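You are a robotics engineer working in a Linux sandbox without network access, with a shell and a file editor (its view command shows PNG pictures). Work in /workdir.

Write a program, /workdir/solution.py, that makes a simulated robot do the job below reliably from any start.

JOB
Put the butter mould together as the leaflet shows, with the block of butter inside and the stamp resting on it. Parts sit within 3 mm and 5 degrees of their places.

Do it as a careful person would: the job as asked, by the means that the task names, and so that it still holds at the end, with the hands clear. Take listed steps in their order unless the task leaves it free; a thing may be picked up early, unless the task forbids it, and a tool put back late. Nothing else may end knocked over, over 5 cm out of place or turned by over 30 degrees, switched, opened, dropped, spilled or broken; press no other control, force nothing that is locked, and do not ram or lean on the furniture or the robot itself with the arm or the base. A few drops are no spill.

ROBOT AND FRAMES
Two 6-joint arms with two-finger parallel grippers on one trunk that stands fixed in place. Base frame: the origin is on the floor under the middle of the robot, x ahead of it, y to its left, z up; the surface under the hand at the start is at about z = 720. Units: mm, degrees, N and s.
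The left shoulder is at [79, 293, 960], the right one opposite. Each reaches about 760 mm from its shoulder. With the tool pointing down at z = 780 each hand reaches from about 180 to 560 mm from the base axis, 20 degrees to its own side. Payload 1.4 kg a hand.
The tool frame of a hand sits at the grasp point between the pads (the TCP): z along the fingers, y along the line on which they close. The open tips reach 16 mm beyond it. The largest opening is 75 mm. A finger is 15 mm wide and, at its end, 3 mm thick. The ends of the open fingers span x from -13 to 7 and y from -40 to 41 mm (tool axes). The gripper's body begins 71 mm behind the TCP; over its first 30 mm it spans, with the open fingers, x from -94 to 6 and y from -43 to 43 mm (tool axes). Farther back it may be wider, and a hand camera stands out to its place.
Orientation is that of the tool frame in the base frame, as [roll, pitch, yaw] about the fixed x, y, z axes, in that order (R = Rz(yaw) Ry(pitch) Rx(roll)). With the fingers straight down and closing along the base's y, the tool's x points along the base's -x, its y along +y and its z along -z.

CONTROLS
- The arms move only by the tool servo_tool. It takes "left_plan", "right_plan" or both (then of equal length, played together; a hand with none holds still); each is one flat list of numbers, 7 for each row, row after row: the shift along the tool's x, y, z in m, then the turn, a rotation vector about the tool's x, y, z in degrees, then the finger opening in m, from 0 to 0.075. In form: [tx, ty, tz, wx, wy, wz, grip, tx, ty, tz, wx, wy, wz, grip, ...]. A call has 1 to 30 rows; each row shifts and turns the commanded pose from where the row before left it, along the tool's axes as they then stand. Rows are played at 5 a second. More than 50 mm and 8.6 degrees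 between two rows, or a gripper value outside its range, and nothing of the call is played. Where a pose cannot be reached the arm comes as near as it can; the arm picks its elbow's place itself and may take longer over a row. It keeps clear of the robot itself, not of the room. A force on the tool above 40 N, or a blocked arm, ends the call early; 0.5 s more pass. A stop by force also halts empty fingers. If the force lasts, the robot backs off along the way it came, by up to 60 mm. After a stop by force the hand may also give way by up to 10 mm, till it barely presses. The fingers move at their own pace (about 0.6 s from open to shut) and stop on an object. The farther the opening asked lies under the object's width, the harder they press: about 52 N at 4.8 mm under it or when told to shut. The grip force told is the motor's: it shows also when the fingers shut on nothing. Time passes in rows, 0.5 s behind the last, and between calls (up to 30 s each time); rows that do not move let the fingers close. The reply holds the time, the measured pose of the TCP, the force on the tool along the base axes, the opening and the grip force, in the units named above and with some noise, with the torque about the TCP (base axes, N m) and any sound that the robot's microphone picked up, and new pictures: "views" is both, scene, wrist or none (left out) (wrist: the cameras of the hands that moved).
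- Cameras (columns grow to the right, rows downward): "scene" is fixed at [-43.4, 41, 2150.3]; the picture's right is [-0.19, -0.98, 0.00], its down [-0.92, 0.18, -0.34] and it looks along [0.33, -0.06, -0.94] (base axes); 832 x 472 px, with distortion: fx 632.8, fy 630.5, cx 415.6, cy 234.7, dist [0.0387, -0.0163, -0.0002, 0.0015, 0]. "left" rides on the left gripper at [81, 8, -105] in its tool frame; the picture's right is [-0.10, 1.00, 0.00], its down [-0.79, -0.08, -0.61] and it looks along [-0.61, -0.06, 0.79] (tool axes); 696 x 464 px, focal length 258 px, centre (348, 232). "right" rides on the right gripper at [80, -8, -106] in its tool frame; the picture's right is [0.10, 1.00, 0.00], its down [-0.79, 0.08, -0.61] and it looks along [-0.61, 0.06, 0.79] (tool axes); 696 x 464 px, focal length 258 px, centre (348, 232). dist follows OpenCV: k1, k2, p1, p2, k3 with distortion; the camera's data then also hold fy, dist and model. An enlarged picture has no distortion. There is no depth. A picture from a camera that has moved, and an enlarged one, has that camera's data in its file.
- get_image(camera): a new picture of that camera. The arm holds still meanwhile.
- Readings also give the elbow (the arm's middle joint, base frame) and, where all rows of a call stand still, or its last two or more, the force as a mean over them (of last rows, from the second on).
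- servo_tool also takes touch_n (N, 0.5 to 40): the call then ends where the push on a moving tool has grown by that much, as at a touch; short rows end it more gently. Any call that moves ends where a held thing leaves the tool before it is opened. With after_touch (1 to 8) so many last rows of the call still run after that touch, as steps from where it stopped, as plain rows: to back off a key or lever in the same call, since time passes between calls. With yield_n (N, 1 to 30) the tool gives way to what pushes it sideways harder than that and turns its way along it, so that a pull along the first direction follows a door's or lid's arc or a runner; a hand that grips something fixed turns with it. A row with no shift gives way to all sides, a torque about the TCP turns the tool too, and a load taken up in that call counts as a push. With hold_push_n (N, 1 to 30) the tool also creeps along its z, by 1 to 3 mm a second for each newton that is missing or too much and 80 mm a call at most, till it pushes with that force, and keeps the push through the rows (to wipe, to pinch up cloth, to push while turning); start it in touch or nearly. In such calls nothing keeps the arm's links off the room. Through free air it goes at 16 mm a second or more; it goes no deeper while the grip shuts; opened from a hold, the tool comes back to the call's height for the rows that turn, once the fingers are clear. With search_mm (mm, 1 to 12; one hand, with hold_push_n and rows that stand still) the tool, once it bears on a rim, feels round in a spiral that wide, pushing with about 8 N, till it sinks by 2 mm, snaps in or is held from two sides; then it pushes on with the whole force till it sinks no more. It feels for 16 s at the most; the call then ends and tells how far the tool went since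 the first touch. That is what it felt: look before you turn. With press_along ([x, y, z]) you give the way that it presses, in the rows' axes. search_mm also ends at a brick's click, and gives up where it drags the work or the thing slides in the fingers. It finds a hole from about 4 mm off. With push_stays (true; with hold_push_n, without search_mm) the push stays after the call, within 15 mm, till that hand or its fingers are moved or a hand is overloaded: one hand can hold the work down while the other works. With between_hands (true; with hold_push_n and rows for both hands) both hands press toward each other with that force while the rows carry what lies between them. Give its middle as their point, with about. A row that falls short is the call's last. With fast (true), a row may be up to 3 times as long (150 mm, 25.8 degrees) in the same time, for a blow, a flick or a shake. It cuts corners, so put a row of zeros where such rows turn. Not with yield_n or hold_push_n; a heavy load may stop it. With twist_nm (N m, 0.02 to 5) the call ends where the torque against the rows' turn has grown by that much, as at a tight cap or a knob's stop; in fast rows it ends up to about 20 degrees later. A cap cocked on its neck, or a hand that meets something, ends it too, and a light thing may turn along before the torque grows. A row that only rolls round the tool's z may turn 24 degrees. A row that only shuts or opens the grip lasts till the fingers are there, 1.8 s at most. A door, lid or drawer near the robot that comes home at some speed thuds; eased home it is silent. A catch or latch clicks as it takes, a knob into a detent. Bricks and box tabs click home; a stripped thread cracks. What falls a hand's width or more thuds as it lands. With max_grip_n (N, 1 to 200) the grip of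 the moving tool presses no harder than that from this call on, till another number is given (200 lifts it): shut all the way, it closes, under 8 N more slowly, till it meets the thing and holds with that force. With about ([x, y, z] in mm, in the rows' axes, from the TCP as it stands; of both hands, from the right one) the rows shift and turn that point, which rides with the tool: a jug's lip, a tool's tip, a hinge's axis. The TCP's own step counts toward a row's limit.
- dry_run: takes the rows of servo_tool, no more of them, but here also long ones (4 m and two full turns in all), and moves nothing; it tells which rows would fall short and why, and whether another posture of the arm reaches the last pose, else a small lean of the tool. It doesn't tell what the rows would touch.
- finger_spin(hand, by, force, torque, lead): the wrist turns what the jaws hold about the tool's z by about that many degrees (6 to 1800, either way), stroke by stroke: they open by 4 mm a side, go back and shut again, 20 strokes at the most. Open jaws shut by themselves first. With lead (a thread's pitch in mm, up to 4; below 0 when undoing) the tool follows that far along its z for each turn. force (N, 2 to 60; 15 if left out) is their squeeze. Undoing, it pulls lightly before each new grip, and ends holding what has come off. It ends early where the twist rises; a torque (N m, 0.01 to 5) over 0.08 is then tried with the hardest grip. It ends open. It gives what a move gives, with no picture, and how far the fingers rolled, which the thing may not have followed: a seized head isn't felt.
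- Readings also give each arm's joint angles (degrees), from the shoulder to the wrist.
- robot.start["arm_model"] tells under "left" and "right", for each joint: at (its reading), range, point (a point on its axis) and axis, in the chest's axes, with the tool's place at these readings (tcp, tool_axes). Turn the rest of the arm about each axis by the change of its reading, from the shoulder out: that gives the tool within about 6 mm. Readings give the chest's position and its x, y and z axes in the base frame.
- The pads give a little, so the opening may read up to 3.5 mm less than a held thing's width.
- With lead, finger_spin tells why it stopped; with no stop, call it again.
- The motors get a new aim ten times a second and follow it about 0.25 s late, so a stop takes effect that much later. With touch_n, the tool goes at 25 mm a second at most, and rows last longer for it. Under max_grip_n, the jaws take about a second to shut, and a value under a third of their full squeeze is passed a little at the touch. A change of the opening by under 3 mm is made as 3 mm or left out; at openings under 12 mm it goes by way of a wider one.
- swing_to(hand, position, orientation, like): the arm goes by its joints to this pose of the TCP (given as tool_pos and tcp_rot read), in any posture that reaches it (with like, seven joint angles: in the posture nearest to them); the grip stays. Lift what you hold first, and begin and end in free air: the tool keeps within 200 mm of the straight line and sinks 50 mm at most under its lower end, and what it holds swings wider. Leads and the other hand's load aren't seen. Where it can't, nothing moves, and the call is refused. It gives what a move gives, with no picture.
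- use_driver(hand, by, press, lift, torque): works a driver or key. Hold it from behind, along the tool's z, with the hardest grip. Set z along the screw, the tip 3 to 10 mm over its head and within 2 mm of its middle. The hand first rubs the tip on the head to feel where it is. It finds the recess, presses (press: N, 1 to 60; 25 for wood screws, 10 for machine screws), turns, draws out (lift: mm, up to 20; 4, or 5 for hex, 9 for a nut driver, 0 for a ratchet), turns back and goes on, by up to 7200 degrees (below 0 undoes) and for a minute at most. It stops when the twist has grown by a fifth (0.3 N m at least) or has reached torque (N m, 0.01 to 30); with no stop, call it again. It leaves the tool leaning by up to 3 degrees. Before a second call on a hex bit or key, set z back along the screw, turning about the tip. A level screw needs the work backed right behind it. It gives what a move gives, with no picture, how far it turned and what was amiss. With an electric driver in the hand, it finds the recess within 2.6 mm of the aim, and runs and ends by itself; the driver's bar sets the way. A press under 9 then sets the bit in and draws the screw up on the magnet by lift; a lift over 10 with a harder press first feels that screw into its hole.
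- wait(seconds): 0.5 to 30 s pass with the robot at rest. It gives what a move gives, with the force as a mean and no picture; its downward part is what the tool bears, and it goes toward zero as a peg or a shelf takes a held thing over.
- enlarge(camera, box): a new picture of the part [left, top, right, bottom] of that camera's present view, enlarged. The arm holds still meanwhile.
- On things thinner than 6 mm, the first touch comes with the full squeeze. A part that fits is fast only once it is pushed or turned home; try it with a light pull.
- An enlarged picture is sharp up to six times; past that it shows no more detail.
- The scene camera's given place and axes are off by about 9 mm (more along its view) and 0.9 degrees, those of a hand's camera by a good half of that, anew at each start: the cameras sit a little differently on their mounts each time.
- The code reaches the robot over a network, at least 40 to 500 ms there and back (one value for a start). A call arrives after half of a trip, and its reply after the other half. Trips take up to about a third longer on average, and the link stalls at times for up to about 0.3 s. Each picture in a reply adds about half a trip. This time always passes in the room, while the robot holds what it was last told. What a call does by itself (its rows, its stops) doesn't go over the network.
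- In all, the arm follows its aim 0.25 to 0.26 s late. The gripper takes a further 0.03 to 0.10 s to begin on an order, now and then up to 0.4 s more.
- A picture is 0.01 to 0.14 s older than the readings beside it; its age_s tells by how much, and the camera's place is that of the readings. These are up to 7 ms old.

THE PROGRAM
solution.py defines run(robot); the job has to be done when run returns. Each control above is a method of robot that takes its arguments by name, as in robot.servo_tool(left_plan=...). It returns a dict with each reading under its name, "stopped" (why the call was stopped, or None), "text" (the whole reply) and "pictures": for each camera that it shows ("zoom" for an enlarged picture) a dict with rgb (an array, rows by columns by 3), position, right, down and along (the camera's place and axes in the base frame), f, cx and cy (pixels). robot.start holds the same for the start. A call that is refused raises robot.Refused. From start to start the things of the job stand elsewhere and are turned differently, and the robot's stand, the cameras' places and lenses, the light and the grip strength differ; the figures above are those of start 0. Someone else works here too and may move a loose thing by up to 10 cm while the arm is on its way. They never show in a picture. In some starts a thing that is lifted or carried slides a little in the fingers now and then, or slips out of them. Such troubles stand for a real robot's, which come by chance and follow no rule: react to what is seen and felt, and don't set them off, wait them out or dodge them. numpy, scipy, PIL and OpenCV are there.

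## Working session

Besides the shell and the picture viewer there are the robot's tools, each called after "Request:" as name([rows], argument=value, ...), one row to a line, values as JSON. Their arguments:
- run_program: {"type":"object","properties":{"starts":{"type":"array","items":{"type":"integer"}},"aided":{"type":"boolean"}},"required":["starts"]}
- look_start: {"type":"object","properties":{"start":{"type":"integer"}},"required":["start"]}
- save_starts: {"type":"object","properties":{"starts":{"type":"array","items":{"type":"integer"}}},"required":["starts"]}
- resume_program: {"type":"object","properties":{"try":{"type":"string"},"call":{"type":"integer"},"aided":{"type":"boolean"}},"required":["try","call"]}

Start 0 reads:
time_s: 0.0
left_tool_pos: [349.2, 183.4, 940.4]
left_tcp_rot: [-179.8, 0.0, 179.3]
left_contact_force: [-0.9, -0.1, 0.4]
left_ft_torque: [0.03, 0.02, 0.02]
left_grip_width: 74.9
left_grasp_force: 0.0
left_joint angles: [19.3, 18.2, 0.0, 92.4, 69.3, 89.8, 18.6]
left_elbow: [156.9, 266.0, 1210.9]
right_tool_pos: [256.9, -83.1, 999.2]
right_tcp_rot: [179.2, -0.3, -178.9]
right_contact_force: [0.1, -0.2, 0.4]
right_ft_torque: [0.02, 0.0, 0.02]
right_grip_width: 74.9
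right_grasp_force: 0.1
right_joint angles: [41.7, 11.4, 0.0, 87.8, 80.6, 89.2, 40.7]
right_elbow: [114.0, -251.9, 1219.1]
chest position: [-0.0, -0.1, 960.0]
chest axes: [[1.0, 0.0004, 0.0], [-0.0004, 1.0, 0.0], [0.0, 0.0, 1.0]]
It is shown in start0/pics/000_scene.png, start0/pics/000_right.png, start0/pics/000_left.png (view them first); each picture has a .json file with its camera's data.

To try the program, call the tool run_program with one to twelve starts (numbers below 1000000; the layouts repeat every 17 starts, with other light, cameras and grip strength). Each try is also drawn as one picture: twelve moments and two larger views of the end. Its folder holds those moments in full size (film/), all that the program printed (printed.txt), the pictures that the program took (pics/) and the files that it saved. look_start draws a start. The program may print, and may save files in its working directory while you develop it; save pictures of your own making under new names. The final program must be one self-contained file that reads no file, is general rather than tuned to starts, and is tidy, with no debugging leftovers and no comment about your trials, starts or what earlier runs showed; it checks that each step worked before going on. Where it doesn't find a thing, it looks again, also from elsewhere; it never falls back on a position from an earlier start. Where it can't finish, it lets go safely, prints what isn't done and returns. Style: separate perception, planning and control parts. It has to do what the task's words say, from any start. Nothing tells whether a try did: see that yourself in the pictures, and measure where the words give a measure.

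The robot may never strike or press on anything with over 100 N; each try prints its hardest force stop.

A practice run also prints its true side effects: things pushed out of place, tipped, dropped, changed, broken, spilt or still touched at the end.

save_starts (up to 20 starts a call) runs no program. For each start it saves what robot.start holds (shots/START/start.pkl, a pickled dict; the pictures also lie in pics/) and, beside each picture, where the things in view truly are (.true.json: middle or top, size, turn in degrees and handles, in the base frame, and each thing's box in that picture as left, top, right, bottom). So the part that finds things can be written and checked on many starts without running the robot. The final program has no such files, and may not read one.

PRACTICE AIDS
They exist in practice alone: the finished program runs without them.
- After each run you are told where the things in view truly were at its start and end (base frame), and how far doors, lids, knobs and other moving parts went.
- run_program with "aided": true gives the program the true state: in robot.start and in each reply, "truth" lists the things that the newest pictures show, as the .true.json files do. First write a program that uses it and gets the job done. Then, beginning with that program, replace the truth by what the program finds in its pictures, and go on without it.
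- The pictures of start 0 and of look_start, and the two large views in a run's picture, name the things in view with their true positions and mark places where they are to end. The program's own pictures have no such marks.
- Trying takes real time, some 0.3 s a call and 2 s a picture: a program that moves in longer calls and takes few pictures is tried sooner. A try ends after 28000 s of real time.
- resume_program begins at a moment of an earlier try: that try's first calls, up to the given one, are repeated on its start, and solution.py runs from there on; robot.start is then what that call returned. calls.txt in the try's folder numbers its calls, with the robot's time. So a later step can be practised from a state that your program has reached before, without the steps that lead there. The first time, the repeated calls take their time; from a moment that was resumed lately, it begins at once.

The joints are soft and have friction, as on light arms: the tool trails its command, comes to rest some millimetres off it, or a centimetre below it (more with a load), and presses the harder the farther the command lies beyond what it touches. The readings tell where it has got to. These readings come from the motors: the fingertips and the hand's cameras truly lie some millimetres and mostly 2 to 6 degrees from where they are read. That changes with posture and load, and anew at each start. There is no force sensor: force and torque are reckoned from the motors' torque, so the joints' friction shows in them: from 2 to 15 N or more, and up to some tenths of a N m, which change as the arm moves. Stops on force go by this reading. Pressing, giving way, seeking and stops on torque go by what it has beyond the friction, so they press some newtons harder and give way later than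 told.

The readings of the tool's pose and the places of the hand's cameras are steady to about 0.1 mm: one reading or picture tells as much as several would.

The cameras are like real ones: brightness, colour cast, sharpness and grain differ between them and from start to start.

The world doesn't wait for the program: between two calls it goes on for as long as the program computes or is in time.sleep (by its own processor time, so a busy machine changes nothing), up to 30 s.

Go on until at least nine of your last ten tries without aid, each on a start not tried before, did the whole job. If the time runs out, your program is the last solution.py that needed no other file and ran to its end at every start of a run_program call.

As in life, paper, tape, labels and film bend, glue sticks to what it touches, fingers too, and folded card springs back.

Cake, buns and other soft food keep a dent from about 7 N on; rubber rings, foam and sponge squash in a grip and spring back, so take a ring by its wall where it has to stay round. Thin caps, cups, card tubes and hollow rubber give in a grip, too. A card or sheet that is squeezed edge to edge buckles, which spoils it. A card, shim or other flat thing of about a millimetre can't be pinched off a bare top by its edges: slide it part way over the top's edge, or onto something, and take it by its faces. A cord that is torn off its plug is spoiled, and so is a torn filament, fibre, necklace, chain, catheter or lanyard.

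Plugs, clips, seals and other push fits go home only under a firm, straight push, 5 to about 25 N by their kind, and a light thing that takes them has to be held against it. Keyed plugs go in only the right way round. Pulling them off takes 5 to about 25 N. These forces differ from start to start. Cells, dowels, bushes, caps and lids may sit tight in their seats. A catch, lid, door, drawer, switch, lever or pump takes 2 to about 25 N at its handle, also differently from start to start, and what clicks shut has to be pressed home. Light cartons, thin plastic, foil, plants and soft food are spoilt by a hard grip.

```bash
cd /workdir && ls -laR . | head -50 && cat start0/pics/*.json && nproc && free -g && python3 -c "import cv2, scipy, numpy; print(cv2.__version__, scipy.__version__, numpy.__version__)"
```

```text
.:
total 16
drwxr-xr-x  4 agent agent 4096 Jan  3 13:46 .
drwxr-xr-x 22 root  root  4096 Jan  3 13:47 ..
drwxr-xr-x  2 agent agent 4096 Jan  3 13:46 pics
drwxr-xr-x  3 agent agent 4096 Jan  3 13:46 start0

./pics:
total 8
drwxr-xr-x 2 agent agent 4096 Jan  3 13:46 .
drwxr-xr-x 4 agent agent 4096 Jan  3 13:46 ..

./start0:
total 12
drwxr-xr-x 3 agent agent 4096 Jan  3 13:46 .
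drwxr-xr-x 4 agent agent 4096 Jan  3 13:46 ..
drwxr-xr-x 2 agent agent 4096 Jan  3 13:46 pics

./start0/pics:
total 1572
drwxr-xr-x 2 agent agent   4096 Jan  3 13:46 .
drwxr-xr-x 3 agent agent   4096 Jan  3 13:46 ..
-rw-r--r-- 1 agent agent    197 Jan  1  1970 000_left.json
-rw-r--r-- 1 agent agent 499416 Jan  1  1970 000_left.png
-rw-r--r-- 1 agent agent    194 Jan  1  1970 000_right.json
-rw-r--r-- 1 agent agent 479254 Jan  1  1970 000_right.png
-rw-r--r-- 1 agent agent    273 Jan  1  1970 000_scene.json
-rw-r--r-- 1 agent agent 605400 Jan  1  1970 000_scene.png
{"position": [268.8, 192.8, 1044.7], "right": [0.1088, 0.9941, -0.0028], "down": [0.7864, -0.0844, 0.6119], "along": [0.608, -0.0688, -0.7909], "f": 257.9, "cx": 348.0, "cy": 232.0, "age_s": 0.026}{"position": [179.3, -92.5, 1106.4], "right": [-0.1162, 0.9931, 0.015], "down": [0.7888, 0.0831, 0.609], "along": [0.6036, 0.0826, -0.7931], "f": 257.9, "cx": 348.0, "cy": 232.0, "age_s": 0.045}{"position": [-43.4, 41.0, 2150.3], "right": [-0.1904, -0.9817, 0.0], "down": [-0.923, 0.179, -0.3407], "along": [0.3345, -0.0649, -0.9402], "f": 632.8, "cx": 415.6, "cy": 234.7, "fy": 630.5, "dist": [0.0387, -0.0163, -0.0002, 0.0015, 0], "model": "radial", "age_s": 0.026}2
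               total        used        free      shared  buff/cache   available
Mem:               3           0           3           0           0           3
Swap:              0           0           0
4.12.0 1.16.1 2.3.5
```

View /workdir/start0/pics/000_scene.png

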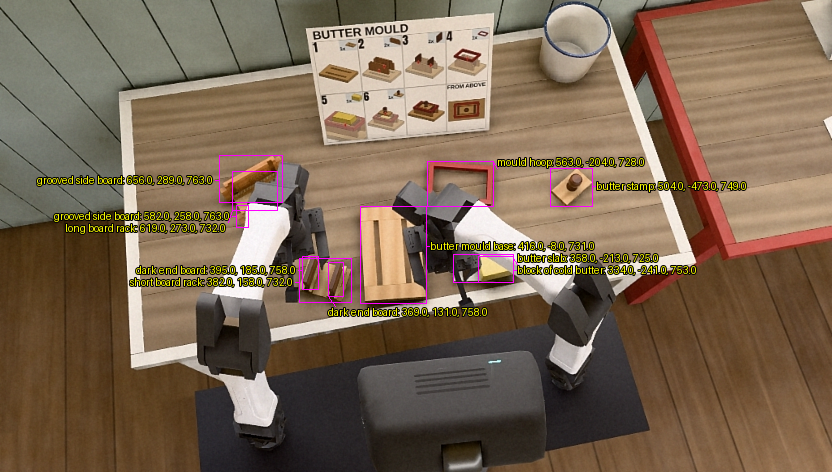

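View /workdir/start0/pics/000_right.png

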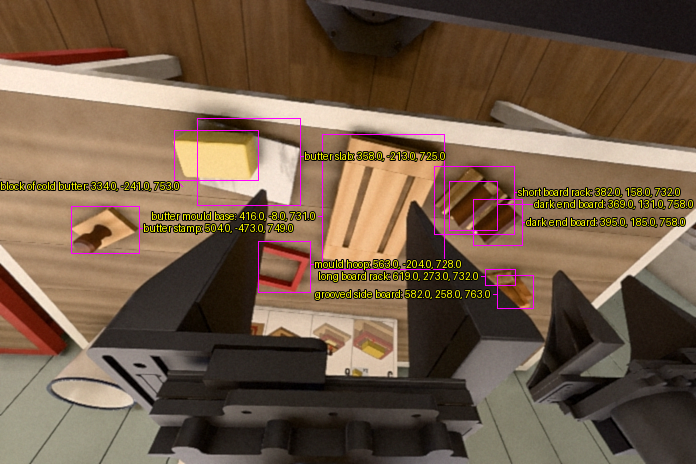

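View /workdir/start0/pics/000_left.png

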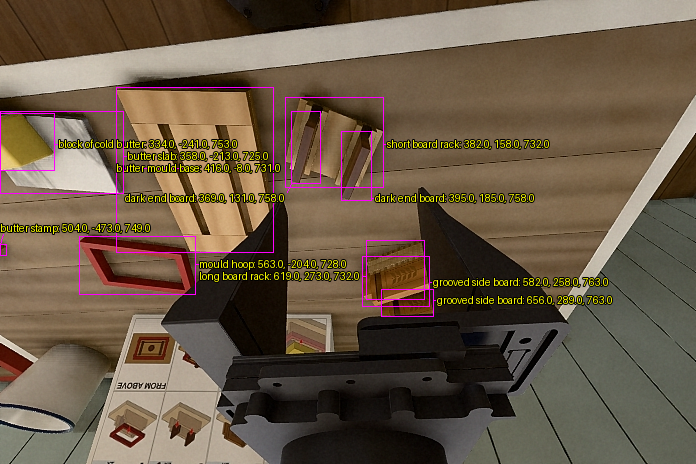

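Request:
save_starts(starts=[0,1,2,3,4,5,6,7,8,9,10,11,12,13,14,15,16])

```text
shots/0: start.pkl, pics/000_scene.true.json, pics/000_right.true.json, pics/000_left.true.json
shots/1: start.pkl, pics/000_scene.true.json, pics/000_right.true.json, pics/000_left.true.json
shots/2: start.pkl, pics/000_scene.true.json, pics/000_right.true.json, pics/000_left.true.json
shots/3: start.pkl, pics/000_scene.true.json, pics/000_right.true.json, pics/000_left.true.json
shots/4: start.pkl, pics/000_scene.true.json, pics/000_right.true.json, pics/000_left.true.json
shots/5: start.pkl, pics/000_scene.true.json, pics/000_right.true.json, pics/000_left.true.json
shots/6: start.pkl, pics/000_scene.true.json, pics/000_right.true.json, pics/000_left.true.json
shots/7: start.pkl, pics/000_scene.true.json, pics/000_right.true.json, pics/000_left.true.json
shots/8: start.pkl, pics/000_scene.true.json, pics/000_right.true.json, pics/000_left.true.json
shots/9: start.pkl, pics/000_scene.true.json, pics/000_right.true.json, pics/000_left.true.json
shots/10: start.pkl, pics/000_scene.true.json, pics/000_right.true.json, pics/000_left.true.json
shots/11: start.pkl, pics/000_scene.true.json, pics/000_right.true.json, pics/000_left.true.json
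shots/12: start.pkl, pics/000_scene.true.json, pics/000_right.true.json, pics/000_left.true.json
shots/13: start.pkl, pics/000_scene.true.json, pics/000_right.true.json, pics/000_left.true.json
shots/14: start.pkl, pics/000_scene.true.json, pics/000_right.true.json, pics/000_left.true.json
shots/15: start.pkl, pics/000_scene.true.json, pics/000_right.true.json, pics/000_left.true.json
shots/16: start.pkl, pics/000_scene.true.json, pics/000_right.true.json, pics/000_left.true.json
```

Request:
look_start(start=1)

```text
time_s: 0.0
left_tool_pos: [322.4, 226.8, 1010.0]
left_tcp_rot: [-179.2, -0.1, 179.6]
left_contact_force: [0.6, 1.4, -0.6]
left_ft_torque: [0.03, -0.01, 0.01]
left_grip_width: 74.9
left_grasp_force: 0.0
left_joint angles: [13.1, 9.7, 0.0, 87.2, 83.0, 89.2, 12.7]
left_elbow: [123.2, 284.9, 1220.0]
right_tool_pos: [368.4, -452.6, 941.4]
right_tcp_rot: [-179.3, 0.4, 179.0]
right_contact_force: [-0.8, 0.7, 0.5]
right_ft_torque: [-0.02, 0.01, 0.01]
right_grip_width: 74.9
right_grasp_force: 0.1
right_joint angles: [-23.3, 24.7, 0.0, 83.2, 71.5, 90.5, -22.3]
right_elbow: [180.1, -351.1, 1200.2]
chest position: [0.2, 0.1, 960.0]
chest axes: [[1.0, -0.0001, 0.0], [0.0001, 1.0, 0.0], [0.0, 0.0, 1.0]]
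pictures: runs/002_start1/pics/000_scene.png, runs/002_start1/pics/000_right.png, runs/002_start1/pics/000_left.png
```

```bash
cd /workdir && cat shots/0/pics/000_scene.true.json; echo; python3 -c "
import pickle
d=pickle.load(open('shots/0/start.pkl','rb'))
for k,v in d.items():
    if k=='pictures':
        for c,p in v.items(): print(c,{a:(b if a!='rgb' else b.shape) for a,b in p.items()})
    else: print(k,v)
"
```

```text
{"time_s": 0.0, "things": [{"name": "butter mould base", "centre": [416.0, -8.0, 731.0], "size": [230.0, 140.0, 22.0], "yaw": -6.0, "tilt": 0, "foot_top_z": [720.0, 742.0], "box": [360, 206, 426, 303]}, {"name": "grooved side board", "centre": [656.0, 289.0, 763.0], "size": [160.0, 12.0, 70.0], "yaw": -67.0, "tilt": 0, "foot_top_z": [728.0, 798.0], "box": [219, 155, 282, 202]}, {"name": "dark end board", "centre": [369.0, 131.0, 758.0], "size": [10.0, 64.0, 60.0], "yaw": -116.0, "tilt": 0, "foot_top_z": [728.0, 788.0], "box": [328, 262, 343, 296]}, {"name": "grooved side board", "centre": [582.0, 258.0, 763.0], "size": [160.0, 12.0, 70.0], "yaw": -67.0, "tilt": 0, "foot_top_z": [728.0, 798.0], "box": [236, 205, 248, 227]}, {"name": "dark end board", "centre": [395.0, 185.0, 758.0], "size": [10.0, 64.0, 60.0], "yaw": -116.0, "tilt": 0, "foot_top_z": [728.0, 788.0], "box": [302, 256, 318, 289]}, {"name": "mould hoop", "centre": [563.0, -204.0, 728.0], "size": [158.0, 104.0, 16.0], "yaw": -105.0, "tilt": 0, "foot_top_z": [720.0, 736.0], "box": [427, 161, 493, 206]}, {"name": "block of cold butter", "centre": [334.0, -241.0, 753.0], "size": [88.0, 50.0, 46.0], "yaw": 93.0, "tilt": 0, "foot_top_z": [730.0, 776.0], "box": [478, 256, 513, 282]}, {"name": "butter stamp", "centre": [504.0, -473.0, 749.0], "size": [91.0, 52.0, 58.0], "yaw": 121.0, "tilt":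 0, "foot_top_z": [720.0, 778.0], "box": [550, 168, 592, 206]}, {"name": "short board rack", "centre": [382.0, 158.0, 732.0], "size": [80.0, 104.0, 24.0], "yaw": -26.0, "tilt": 0, "foot_top_z": [720.0, 744.0], "box": [299, 258, 351, 302]}, {"name": "butter slab", "centre": [358.0, -213.0, 725.0], "size": [140.0, 100.0, 10.0], "yaw": -100.0, "tilt": 0, "foot_top_z": [720.0, 730.0], "box": [453, 254, 513, 282]}, {"name": "long board rack", "centre": [619.0, 273.0, 732.0], "size": [130.0, 124.0, 24.0], "yaw": -67.0, "tilt": 0, "foot_top_z": [720.0, 744.0], "box": [232, 171, 277, 210]}]}
stopped None
text time_s: 0.0
left_tool_pos: [349.2, 183.4, 940.4]
left_tcp_rot: [-179.8, 0.0, 179.3]
left_contact_force: [-0.9, -0.1, 0.4]
left_ft_torque: [0.03, 0.02, 0.02]
left_grip_width: 74.9
left_grasp_force: 0.0
left_joint angles: [19.3, 18.2, 0.0, 92.4, 69.3, 89.8, 18.6]
left_elbow: [156.9, 266.0, 1210.9]
right_tool_pos: [256.9, -83.1, 999.2]
right_tcp_rot: [179.2, -0.3, -178.9]
right_contact_force: [0.1, -0.2, 0.4]
right_ft_torque: [0.02, 0.0, 0.02]
right_grip_width: 74.9
right_grasp_force: 0.1
right_joint angles: [41.7, 11.4, 0.0, 87.8, 80.6, 89.2, 40.7]
right_elbow: [114.0, -251.9, 1219.1]
chest position: [-0.0, -0.1, 960.0]
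chest axes: [[1.0, 0.0004, 0.0], [-0.0004, 1.0, 0.0], [0.0, 0.0, 1.0]]
time_s 0.0
left_tool_pos [349.2, 183.4, 940.4]
left_tcp_rot [-179.8, 0.0, 179.3]
left_contact_force [-0.9, -0.1, 0.4]
left_ft_torque [0.03, 0.02, 0.02]
left_grip_width 74.9
left_grasp_force 0.0
left_joint angles [19.3, 18.2, 0.0, 92.4, 69.3, 89.8, 18.6]
left_elbow [156.9, 266.0, 1210.9]
right_tool_pos [256.9, -83.1, 999.2]
right_tcp_rot [179.2, -0.3, -178.9]
right_contact_force [0.1, -0.2, 0.4]
right_ft_torque [0.02, 0.0, 0.02]
right_grip_width 74.9
right_grasp_force 0.1
right_joint angles [41.7, 11.4, 0.0, 87.8, 80.6, 89.2, 40.7]
right_elbow [114.0, -251.9, 1219.1]
chest position [-0.0, -0.1, 960.0]
chest axes [[1.0, 0.0004, 0.0], [-0.0004, 1.0, 0.0], [0.0, 0.0, 1.0]]
scene {'position': array([ -43.4,   41. , 2150.3]), 'right': array([-0.1904, -0.9817,  0.    ]), 'down': array([-0.923 ,  0.179 , -0.3407]), 'along': array([ 0.3345, -0.0649, -0.9402]), 'f': 632.8, 'cx': 415.6, 'cy': 234.7, 'fy': 630.5, 'dist': array([ 0.0387, -0.0163, -0.0002,  0.0015,  0.    ]), 'model': 'radial', 'age_s': 0.026, 'rgb': (472, 832, 3)}
right {'position': array([ 179.3,  -92.5, 1106.4]), 'right': array([-0.1162,  0.9931,  0.015 ]), 'down': array([0.7888, 0.0831, 0.609 ]), 'along': array([ 0.6036,  0.0826, -0.7931]), 'f': 257.9, 'cx': 348.0, 'cy': 232.0, 'age_s': 0.045, 'rgb': (464, 696, 3)}
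left {'position': array([ 268.8,  192.8, 1044.7]), 'right': array([ 0.1088,  0.9941, -0.0028]), 'down': array([ 0.7864, -0.0844,  0.6119]), 'along': array([ 0.608 , -0.0688, -0.7909]), 'f': 257.9, 'cx': 348.0, 'cy': 232.0, 'age_s': 0.026, 'rgb': (464, 696, 3)}
arm_model {'left': {'at': [19.3, 18.2, 0.0, 92.41, 69.33, 89.79, 18.6], 'range': [[-148.0, 173.0], [-88.0, 118.0], [0.0, 0.0], [2.0, 175.0], [-88.0, 88.0], [2.0, 178.0], [-118.0, 118.0]], 'point': [[60.0, 300.0, -40.9], [78.9, 293.4, 0.0], [78.9, 293.4, 0.0], [156.7, 266.1, 250.8], [393.1, 183.3, 220.7], [430.4, 170.2, 146.7], [393.1, 183.2, 111.4]], 'axis': [[0.0, 0.0, -1.0], [0.3306, 0.9438, 0.0], [0.0, 0.0, 0.0], [0.3306, 0.9438, 0.0], [0.3306, 0.9438, 0.0], [0.9438, -0.3306, 0.001], [0.0003, 0.0037, 1.0]], 'slides': [False, False, False, False, False, False, False], 'tcp': [349.1, 183.2, -19.6], 'tool_axes': [[-0.9999, 0.0122, 0.0002], [0.0122, 0.9999, -0.0037], [-0.0003, -0.0037, -1.0]]}, 'right': {'at': [41.68, 11.36, 0.0, 87.79, 80.57, 89.22, 40.66], 'range': [[-148.0, 173.0], [-88.0, 118.0], [0.0, 0.0], [2.0, 175.0], [-88.0, 88.0], [2.0, 178.0], [-118.0, 118.0]], 'point': [[60.0, -300.0, -40.9], [74.9, -286.7, 0.0], [74.9, -286.7, 0.0], [113.8, -252.1, 258.8], [301.5, -84.9, 279.1], [331.3, -58.4, 205.3], [301.6, -84.2, 169.8]], 'axis': [[0.0, 0.0, 1.0], [-0.665, 0.7468, 0.0], [0.0, 0.0, 0.0], [-0.665, 0.7468, 0.0], [-0.665, 0.7468, 0.0], [-0.7468, -0.665, -0.0049], [-0.0053, 0.0134, -0.9999]], 'slides': [False, False, False, False, False, False, False], 'tcp': [256.9, -83.2, 39.1], 'tool_axes': [[-0.9998, -0.018, 0.0051], [-0.0179, 0.9998, 0.0135], [-0.0053, 0.0134, -0.9999]]}}
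```

View /workdir/runs/002_start1/pics/000_scene.png

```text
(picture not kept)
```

```bash
cd /workdir && mkdir -p dev && cat > dev/mont.py <<'E'
import cv2, numpy as np, sys
def mont(files,out,cols=2,scale=1.0):
    ims=[cv2.imread(f) if isinstance(f,str) else f for f in files]
    ims=[cv2.resize(i,None,fx=scale,fy=scale,interpolation=cv2.INTER_AREA if scale<1 else cv2.INTER_CUBIC) for i in ims]
    h=max(i.shape[0] for i in ims); w=max(i.shape[1] for i in ims)
    rows=(len(ims)+cols-1)//cols
    M=np.zeros((rows*h,cols*w,3),np.uint8)
    for k,i in enumerate(ims):
        M[(k//cols)*h:(k//cols)*h+i.shape[0],(k%cols)*w:(k%cols)*w+i.shape[1]]=i
    cv2.imwrite(out,M)
if __name__=='__main__':
    mont(sys.argv[4:],sys.argv[1],int(sys.argv[2]),float(sys.argv[3]))
E
python3 dev/mont.py dev/m1.png 2 1 shots/{2,3,4,5,6,7}/pics/000_scene.png
python3 dev/mont.py dev/m2.png 3 0.75 shots/{8,9,10,11,12,13,14,15,16}/pics/000_scene.png
python3 - <<'E'
import json,pickle
for s in range(17):
    d=pickle.load(open(f'/workdir/shots/{s}/start.pkl','rb'))
    T={}
    for c in ['scene','left','right']:
        for t in json.load(open(f'/workdir/shots/{s}/pics/000_{c}.true.json'))['things']:
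            T[(t['name'],tuple(t['centre']))]=t
    p=d['pictures']['scene']
    print('==',s,'cam',p['position'],p['f'],p['rgb'].shape,'L',d['left_tool_pos'],'R',d['right_tool_pos'])
    for k in sorted(T):
        t=T[k]; print('   ',t['name'][:18].ljust(18),t['centre'],t['size'],t['yaw'])
E
```

```text
== 0 cam [ -43.4   41.  2150.3] 632.8 (472, 832, 3) L [349.2, 183.4, 940.4] R [256.9, -83.1, 999.2]
    block of cold butt [334.0, -241.0, 753.0] [88.0, 50.0, 46.0] 93.0
    butter mould base  [416.0, -8.0, 731.0] [230.0, 140.0, 22.0] -6.0
    butter slab        [358.0, -213.0, 725.0] [140.0, 100.0, 10.0] -100.0
    butter stamp       [504.0, -473.0, 749.0] [91.0, 52.0, 58.0] 121.0
    dark end board     [369.0, 131.0, 758.0] [10.0, 64.0, 60.0] -116.0
    dark end board     [395.0, 185.0, 758.0] [10.0, 64.0, 60.0] -116.0
    grooved side board [582.0, 258.0, 763.0] [160.0, 12.0, 70.0] -67.0
    grooved side board [656.0, 289.0, 763.0] [160.0, 12.0, 70.0] -67.0
    long board rack    [619.0, 273.0, 732.0] [130.0, 124.0, 24.0] -67.0
    mould hoop         [563.0, -204.0, 728.0] [158.0, 104.0, 16.0] -105.0
    short board rack   [382.0, 158.0, 732.0] [80.0, 104.0, 24.0] -26.0
== 1 cam [ 335.2 -310.1 1763.4] 449.4 (472, 832, 3) L [322.4, 226.8, 1010.0] R [368.4, -452.6, 941.4]
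    block of cold butt [550.0, -99.0, 753.0] [88.0, 50.0, 46.0] 169.0
    butter mould base  [340.0, 32.0, 731.0] [230.0, 140.0, 22.0] -87.0
    butter slab        [505.0, -96.0, 725.0] [140.0, 100.0, 10.0] -104.0
    butter stamp       [563.0, -417.0, 749.0] [91.0, 52.0, 58.0] -105.0
    dark end board     [392.0, 238.0, 758.0] [10.0, 64.0, 60.0] -106.0
    dark end board     [409.0, 296.0, 758.0] [10.0, 64.0, 60.0] -106.0
    grooved side board [539.0, 269.0, 763.0] [160.0, 12.0, 70.0] -113.0
    grooved side board [612.0, 238.0, 763.0] [160.0, 12.0, 70.0] -113.0
    long board rack    [576.0, 254.0, 732.0] [130.0, 124.0, 24.0] -113.0
    mould hoop         [683.0, -251.0, 728.0] [158.0, 104.0, 16.0] -101.0
    short board rack   [400.0, 267.0, 732.0] [80.0, 104.0, 24.0] -16.0
== 2 cam [ 327.3  -39.8 1787. ] 497.4 (472, 832, 3) L [349.8, 185.4, 941.0] R [301.4, -142.4, 967.1]
    block of cold butt [364.0, -94.0, 751.0] [88.0, 50.0, 46.0] -41.0
    butter mould base  [629.0, -29.0, 731.0] [230.0, 140.0, 22.0] -108.0
    butter slab        [328.0, -35.0, 725.0] [140.0, 100.0, 10.0] -122.0
    butter stamp       [207.0, -198.0, 749.0] [91.0, 52.0, 58.0] -137.0
    dark end board     [510.0, 117.0, 758.0] [10.0, 64.0, 60.0] -97.0
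    dark end board     [517.0, 177.0, 758.0] [10.0, 64.0, 60.0] -97.0
    grooved side board [762.0, 253.0, 763.0] [160.0, 12.0, 70.0] -167.0
    grooved side board [780.0, 175.0, 763.0] [160.0, 12.0, 70.0] -167.0
    mould hoop         [400.0, -368.0, 728.0] [158.0, 104.0, 16.0] 131.0
    short board rack   [513.0, 147.0, 732.0] [80.0, 104.0, 24.0] -7.0
== 3 cam [  85.1 -411.1 2149.7] 525.8 (472, 832, 3) L [355.2, 222.5, 940.3] R [345.3, -499.1, 942.3]
    block of cold butt [367.0, -486.0, 743.0] [88.0, 50.0, 46.0] -145.0
    butter mould base  [487.0, 50.0, 731.0] [230.0, 140.0, 22.0] 173.0
    butter slab        [376.0, -220.0, 725.0] [140.0, 100.0, 10.0] -88.0
    butter stamp       [561.0, -468.0, 749.0] [91.0, 52.0, 58.0] 97.0
    dark end board     [384.0, 261.0, 758.0] [10.0, 64.0, 60.0] -100.0
    dark end board     [395.0, 320.0, 758.0] [10.0, 64.0, 60.0] -100.0
    grooved side board [537.0, 331.0, 763.0] [160.0, 12.0, 70.0] -104.0
    grooved side board [614.0, 312.0, 763.0] [160.0, 12.0, 70.0] -104.0
    long board rack    [575.0, 321.0, 732.0] [130.0, 124.0, 24.0] -104.0
    mould hoop         [621.0, -243.0, 728.0] [158.0, 104.0, 16.0] 79.0
    short board rack   [390.0, 291.0, 732.0] [80.0, 104.0, 24.0] -10.0
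== 4 cam [ 251.   -72.  1796.6] 538.6 (472, 832, 3) L [292.0, 162.9, 1021.0] R [321.4, -84.4, 940.4]
    block of cold butt [488.0, -282.0, 743.0] [88.0, 50.0, 46.0] 58.0
    butter mould base  [485.0, 19.0, 731.0] [230.0, 140.0, 22.0] 172.0
    butter slab        [397.0, -194.0, 725.0] [140.0, 100.0, 10.0] -89.0
    butter stamp       [404.0, -434.0, 749.0] [91.0, 52.0, 58.0] -43.0
    dark end board     [366.0, 216.0, 758.0] [10.0, 64.0, 60.0] -58.0
    dark end board     [397.0, 165.0, 758.0] [10.0, 64.0, 60.0] -58.0
    grooved side board [530.0, 276.0, 763.0] [160.0, 12.0, 70.0] -100.0
    grooved side board [608.0, 262.0, 763.0] [160.0, 12.0, 70.0] -100.0
    long board rack    [569.0, 269.0, 732.0] [130.0, 124.0, 24.0] -100.0
    mould hoop         [553.0, -147.0, 728.0] [158.0, 104.0, 16.0] -2.0
    short board rack   [382.0, 190.0, 732.0] [80.0, 104.0, 24.0] 32.0
== 5 cam [ 232.2 -217.6 1778. ] 453.6 (472, 832, 3) L [291.0, 267.9, 999.8] R [394.7, -412.8, 935.2]
    block of cold butt [492.0, -31.0, 743.0] [88.0, 50.0, 46.0] -79.0
    butter mould base  [434.0, 125.0, 731.0] [230.0, 140.0, 22.0] -170.0
    butter slab        [381.0, -191.0, 725.0] [140.0, 100.0, 10.0] -85.0
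    butter stamp       [400.0, -344.0, 749.0] [91.0, 52.0, 58.0] 103.0
    dark end board     [358.0, 270.0, 758.0] [10.0, 64.0, 60.0] -90.0
    dark end board     [358.0, 330.0, 758.0] [10.0, 64.0, 60.0] -90.0
    grooved side board [470.0, 331.0, 763.0] [160.0, 12.0, 70.0] -62.0
    grooved side board [540.0, 369.0, 763.0] [160.0, 12.0, 70.0] -62.0
    long board rack    [505.0, 350.0, 732.0] [130.0, 124.0, 24.0] -62.0
    mould hoop         [562.0, -239.0, 728.0] [158.0, 104.0, 16.0] 94.0
    short board rack   [358.0, 300.0, 732.0] [80.0, 104.0, 24.0] 0.0
== 6 cam [ 169.7  -30.5 1876.3] 486.8 (472, 832, 3) L [306.7, 249.5, 1003.5] R [371.9, -449.2, 940.1]
    block of cold butt [590.0, -128.0, 743.0] [88.0, 50.0, 46.0] 140.0
    butter mould base  [443.0, 58.0, 731.0] [230.0, 140.0, 22.0] 149.0
    butter slab        [349.0, -198.0, 725.0] [140.0, 100.0, 10.0] -93.0
    butter stamp       [550.0, -258.0, 749.0] [91.0, 52.0, 58.0] 62.0
    dark end board     [322.0, 254.0, 758.0] [10.0, 64.0, 60.0] -93.0
    dark end board     [325.0, 314.0, 758.0] [10.0, 64.0, 60.0] -93.0
    grooved side board [610.0, 295.0, 763.0] [160.0, 12.0, 70.0] -77.0
    grooved side board [688.0, 313.0, 763.0] [160.0, 12.0, 70.0] -77.0
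    long board rack    [649.0, 304.0, 732.0] [130.0, 124.0, 24.0] -77.0
    mould hoop         [344.0, -379.0, 728.0] [158.0, 104.0, 16.0] -69.0
    short board rack   [323.0, 284.0, 732.0] [80.0, 104.0, 24.0] -3.0
== 7 cam [ 289.8 -238.8 1742.4] 437.2 (472, 832, 3) L [375.4, 344.8, 940.5] R [298.5, -400.9, 983.4]
    block of cold butt [531.0, -152.0, 743.0] [88.0, 50.0, 46.0] -11.0
    butter mould base  [468.0, 63.0, 731.0] [230.0, 140.0, 22.0] -171.0
    butter slab        [381.0, -160.0, 725.0] [140.0, 100.0, 10.0] -89.0
    butter stamp       [366.0, -318.0, 749.0] [91.0, 52.0, 58.0] -63.0
    dark end board     [466.0, 388.0, 758.0] [10.0, 64.0, 60.0] -79.0
    dark end board     [477.0, 329.0, 758.0] [10.0, 64.0, 60.0] -79.0
    grooved side board [571.0, 294.0, 763.0] [160.0, 12.0, 70.0] -89.0
    grooved side board [651.0, 295.0, 763.0] [160.0, 12.0, 70.0] -89.0
    long board rack    [611.0, 294.0, 732.0] [130.0, 124.0, 24.0] -89.0
    mould hoop         [585.0, -289.0, 728.0] [158.0, 104.0, 16.0] 155.0
    short board rack   [471.0, 358.0, 732.0] [80.0, 104.0, 24.0] 11.0
== 8 cam [ 233.7 -326.2 1764.3] 389.6 (472, 832, 3) L [296.6, 158.3, 1018.1] R [297.8, -146.1, 984.1]
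    block of cold butt [340.0, -141.0, 743.0] [88.0, 50.0, 46.0] -116.0
    butter mould base  [520.0, -124.0, 731.0] [230.0, 140.0, 22.0] -4.0
    butter slab        [378.0, -327.0, 725.0] [140.0, 100.0, 10.0] -94.0
    butter stamp       [350.0, -525.0, 749.0] [91.0, 52.0, 58.0] -88.0
    dark end board     [442.0, 158.0, 758.0] [10.0, 64.0, 60.0] -121.0
    dark end board     [473.0, 210.0, 758.0] [10.0, 64.0, 60.0] -121.0
    grooved side board [596.0, 89.0, 763.0] [160.0, 12.0, 70.0] -95.0
    grooved side board [676.0, 82.0, 763.0] [160.0, 12.0, 70.0] -95.0
    mould hoop         [586.0, -418.0, 728.0] [158.0, 104.0, 16.0] 45.0
    short board rack   [458.0, 184.0, 732.0] [80.0, 104.0, 24.0] -31.0
== 9 cam [  113.  -1030.8  1765.6] 632.8 (472, 832, 3) L [261.7, 82.7, 1008.3] R [377.8, -203.8, 940.1]
    block of cold butt [298.0, -286.0, 749.0] [88.0, 50.0, 46.0] -85.0
    butter mould base  [534.0, -118.0, 731.0] [230.0, 140.0, 22.0] -110.0
    butter mould leafl [786.0, -114.0, 853.0] [420.0, 193.0, 265.0] -82.0
    butter slab        [368.0, -358.0, 725.0] [140.0, 100.0, 10.0] -94.0
    butter stamp       [364.0, -500.0, 749.0] [91.0, 52.0, 58.0] 52.0
    dark end board     [318.0, 199.0, 758.0] [10.0, 64.0, 60.0] -76.0
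    dark end board     [332.0, 141.0, 758.0] [10.0, 64.0, 60.0] -76.0
    grooved side board [472.0, 147.0, 763.0] [160.0, 12.0, 70.0] -101.0
    grooved side board [551.0, 132.0, 763.0] [160.0, 12.0, 70.0] -101.0
    long board rack    [511.0, 140.0, 732.0] [130.0, 124.0, 24.0] -101.0
    mould hoop         [548.0, -475.0, 728.0] [158.0, 104.0, 16.0] 31.0
    short board rack   [325.0, 170.0, 732.0] [80.0, 104.0, 24.0] 14.0
== 10 cam [-356.9  876.4 2179.2] 632.8 (472, 832, 3) L [233.5, 494.4, 980.6] R [326.3, -63.9, 940.4]
    block of cold butt [346.0, -190.0, 753.0] [88.0, 50.0, 46.0] 8.0
    butter mould base  [456.0, 2.0, 731.0] [230.0, 140.0, 22.0] -119.0
    butter slab        [337.0, -236.0, 725.0] [140.0, 100.0, 10.0] -89.0
    butter stamp       [300.0, -522.0, 749.0] [91.0, 52.0, 58.0] -165.0
    dark end board     [343.0, 284.0, 758.0] [10.0, 64.0, 60.0] -82.0
    dark end board     [351.0, 225.0, 758.0] [10.0, 64.0, 60.0] -82.0
    grooved side board [455.0, 296.0, 763.0] [160.0, 12.0, 70.0] -85.0
    grooved side board [535.0, 302.0, 763.0] [160.0, 12.0, 70.0] -85.0
    long board rack    [495.0, 299.0, 732.0] [130.0, 124.0, 24.0] -85.0
    mould hoop         [490.0, -351.0, 728.0] [158.0, 104.0, 16.0] 87.0
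    short board rack   [347.0, 255.0, 732.0] [80.0, 104.0, 24.0] 8.0
== 11 cam [ 109.7 -126.3 1823.6] 517.0 (472, 832, 3) L [272.8, 449.1, 978.1] R [252.8, -476.5, 1005.4]
    block of cold butt [359.0, -274.0, 743.0] [88.0, 50.0, 46.0] 88.0
    butter mould base  [530.0, -119.0, 731.0] [230.0, 140.0, 22.0] -121.0
    butter slab        [444.0, -338.0, 725.0] [140.0, 100.0, 10.0] -92.0
    butter stamp       [475.0, -516.0, 749.0] [91.0, 52.0, 58.0] -91.0
    dark end board     [497.0, 142.0, 758.0] [10.0, 64.0, 60.0] -91.0
    dark end board     [498.0, 202.0, 758.0] [10.0, 64.0, 60.0] -91.0
    grooved side board [617.0, 165.0, 763.0] [160.0, 12.0, 70.0] -68.0
    grooved side board [691.0, 196.0, 763.0] [160.0, 12.0, 70.0] -68.0
    mould hoop         [605.0, -445.0, 728.0] [158.0, 104.0, 16.0] -83.0
    short board rack   [498.0, 172.0, 732.0] [80.0, 104.0, 24.0] -1.0
== 12 cam [  73.6 -347.2 1772.3] 431.1 (472, 832, 3) L [364.1, 154.6, 941.5] R [253.7, -473.3, 964.0]
    block of cold butt [261.0, -68.0, 743.0] [88.0, 50.0, 46.0] -81.0
    butter mould base  [511.0, -216.0, 731.0] [230.0, 140.0, 22.0] 89.0
    butter mould leafl [738.0, -27.0, 853.0] [420.0, 193.0, 265.0] -94.0
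    butter slab        [283.0, -234.0, 725.0] [140.0, 100.0, 10.0] -96.0
    butter stamp       [286.0, -512.0, 749.0] [91.0, 52.0, 58.0] -78.0
    dark end board     [285.0, 224.0, 758.0] [10.0, 64.0, 60.0] -58.0
    dark end board     [317.0, 173.0, 758.0] [10.0, 64.0, 60.0] -58.0
    grooved side board [460.0, 226.0, 763.0] [160.0, 12.0, 70.0] -101.0
    grooved side board [538.0, 210.0, 763.0] [160.0, 12.0, 70.0] -101.0
    long board rack    [499.0, 218.0, 732.0] [130.0, 124.0, 24.0] -101.0
    mould hoop         [502.0, -475.0, 728.0] [158.0, 104.0, 16.0] 33.0
    short board rack   [301.0, 198.0, 732.0] [80.0, 104.0, 24.0] 32.0
== 13 cam [ 455.8   95.5 1798.9] 465.6 (472, 832, 3) L [319.2, 87.2, 941.0] R [292.0, -160.9, 1005.3]
    block of cold butt [297.0, -120.0, 743.0] [88.0, 50.0, 46.0] 67.0
    butter mould base  [529.0, -204.0, 731.0] [230.0, 140.0, 22.0] -48.0
    butter slab        [271.0, -273.0, 725.0] [140.0, 100.0, 10.0] -130.0
    butter stamp       [392.0, -395.0, 749.0] [91.0, 52.0, 58.0] -153.0
    dark end board     [549.0, 64.0, 758.0] [10.0, 64.0, 60.0] -148.0
    dark end board     [600.0, 96.0, 758.0] [10.0, 64.0, 60.0] -148.0
    grooved side board [736.0, 55.0, 763.0] [160.0, 12.0, 70.0] -162.0
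    grooved side board [761.0, -21.0, 763.0] [160.0, 12.0, 70.0] -162.0
    mould hoop         [352.0, -561.0, 728.0] [158.0, 104.0, 16.0] -72.0
    short board rack   [575.0, 80.0, 732.0] [80.0, 104.0, 24.0] -58.0
== 14 cam [ 138.4 -113.2 2117.8] 632.8 (472, 832, 3) L [304.5, 138.2, 980.6] R [299.2, -144.4, 981.4]
    block of cold butt [392.0, -40.0, 743.0] [88.0, 50.0, 46.0] 65.0
    butter mould base  [575.0, -62.0, 731.0] [230.0, 140.0, 22.0] 54.0
    butter slab        [400.0, -303.0, 725.0] [140.0, 100.0, 10.0] -91.0
    butter stamp       [503.0, -532.0, 749.0] [91.0, 52.0, 58.0] 71.0
    dark end board     [384.0, 160.0, 758.0] [10.0, 64.0, 60.0] -79.0
    dark end board     [395.0, 101.0, 758.0] [10.0, 64.0, 60.0] -79.0
    grooved side board [517.0, 214.0, 763.0] [160.0, 12.0, 70.0] -110.0
    grooved side board [592.0, 186.0, 763.0] [160.0, 12.0, 70.0] -110.0
    long board rack    [555.0, 200.0, 732.0] [130.0, 124.0, 24.0] -110.0
    mould hoop         [594.0, -323.0, 728.0] [158.0, 104.0, 16.0] 179.0
    short board rack   [389.0, 131.0, 732.0] [80.0, 104.0, 24.0] 11.0
== 15 cam [ 350.8 -318.1 1744.2] 453.4 (472, 832, 3) L [302.2, 139.8, 993.5] R [262.9, -460.4, 1014.5]
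    block of cold butt [439.0, -275.0, 750.0] [88.0, 50.0, 46.0] 71.0
    butter mould base  [498.0, -54.0, 731.0] [230.0, 140.0, 22.0] 150.0
    butter slab        [370.0, -298.0, 725.0] [140.0, 100.0, 10.0] -86.0
    butter stamp       [432.0, -431.0, 749.0] [91.0, 52.0, 58.0] -18.0
    dark end board     [363.0, 225.0, 758.0] [10.0, 64.0, 60.0] -62.0
    dark end board     [392.0, 172.0, 758.0] [10.0, 64.0, 60.0] -62.0
    grooved side board [474.0, 206.0, 763.0] [160.0, 12.0, 70.0] -85.0
    grooved side board [554.0, 213.0, 763.0] [160.0, 12.0, 70.0] -85.0
    long board rack    [514.0, 210.0, 732.0] [130.0, 124.0, 24.0] -85.0
    mould hoop         [614.0, -381.0, 728.0] [158.0, 104.0, 16.0] -151.0
    short board rack   [377.0, 198.0, 732.0] [80.0, 104.0, 24.0] 28.0
== 16 cam [ 289.8 -355.5 1789. ] 453.3 (472, 832, 3) L [303.6, 144.4, 1012.4] R [286.6, -168.2, 1006.2]
    block of cold butt [475.0, -350.0, 750.0] [88.0, 50.0, 46.0] -94.0
    butter mould base  [493.0, -63.0, 731.0] [230.0, 140.0, 22.0] -30.0
    butter slab        [407.0, -323.0, 725.0] [140.0, 100.0, 10.0] -83.0
    butter stamp       [346.0, -473.0, 749.0] [91.0, 52.0, 58.0] 97.0
    dark end board     [394.0, 218.0, 758.0] [10.0, 64.0, 60.0] -74.0
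    dark end board     [410.0, 160.0, 758.0] [10.0, 64.0, 60.0] -74.0
    grooved side board [514.0, 183.0, 763.0] [160.0, 12.0, 70.0] -111.0
    grooved side board [589.0, 154.0, 763.0] [160.0, 12.0, 70.0] -111.0
    long board rack    [551.0, 168.0, 732.0] [130.0, 124.0, 24.0] -111.0
    mould hoop         [674.0, -479.0, 728.0] [158.0, 104.0, 16.0] -130.0
    short board rack   [402.0, 189.0, 732.0] [80.0, 104.0, 24.0] 16.0
```

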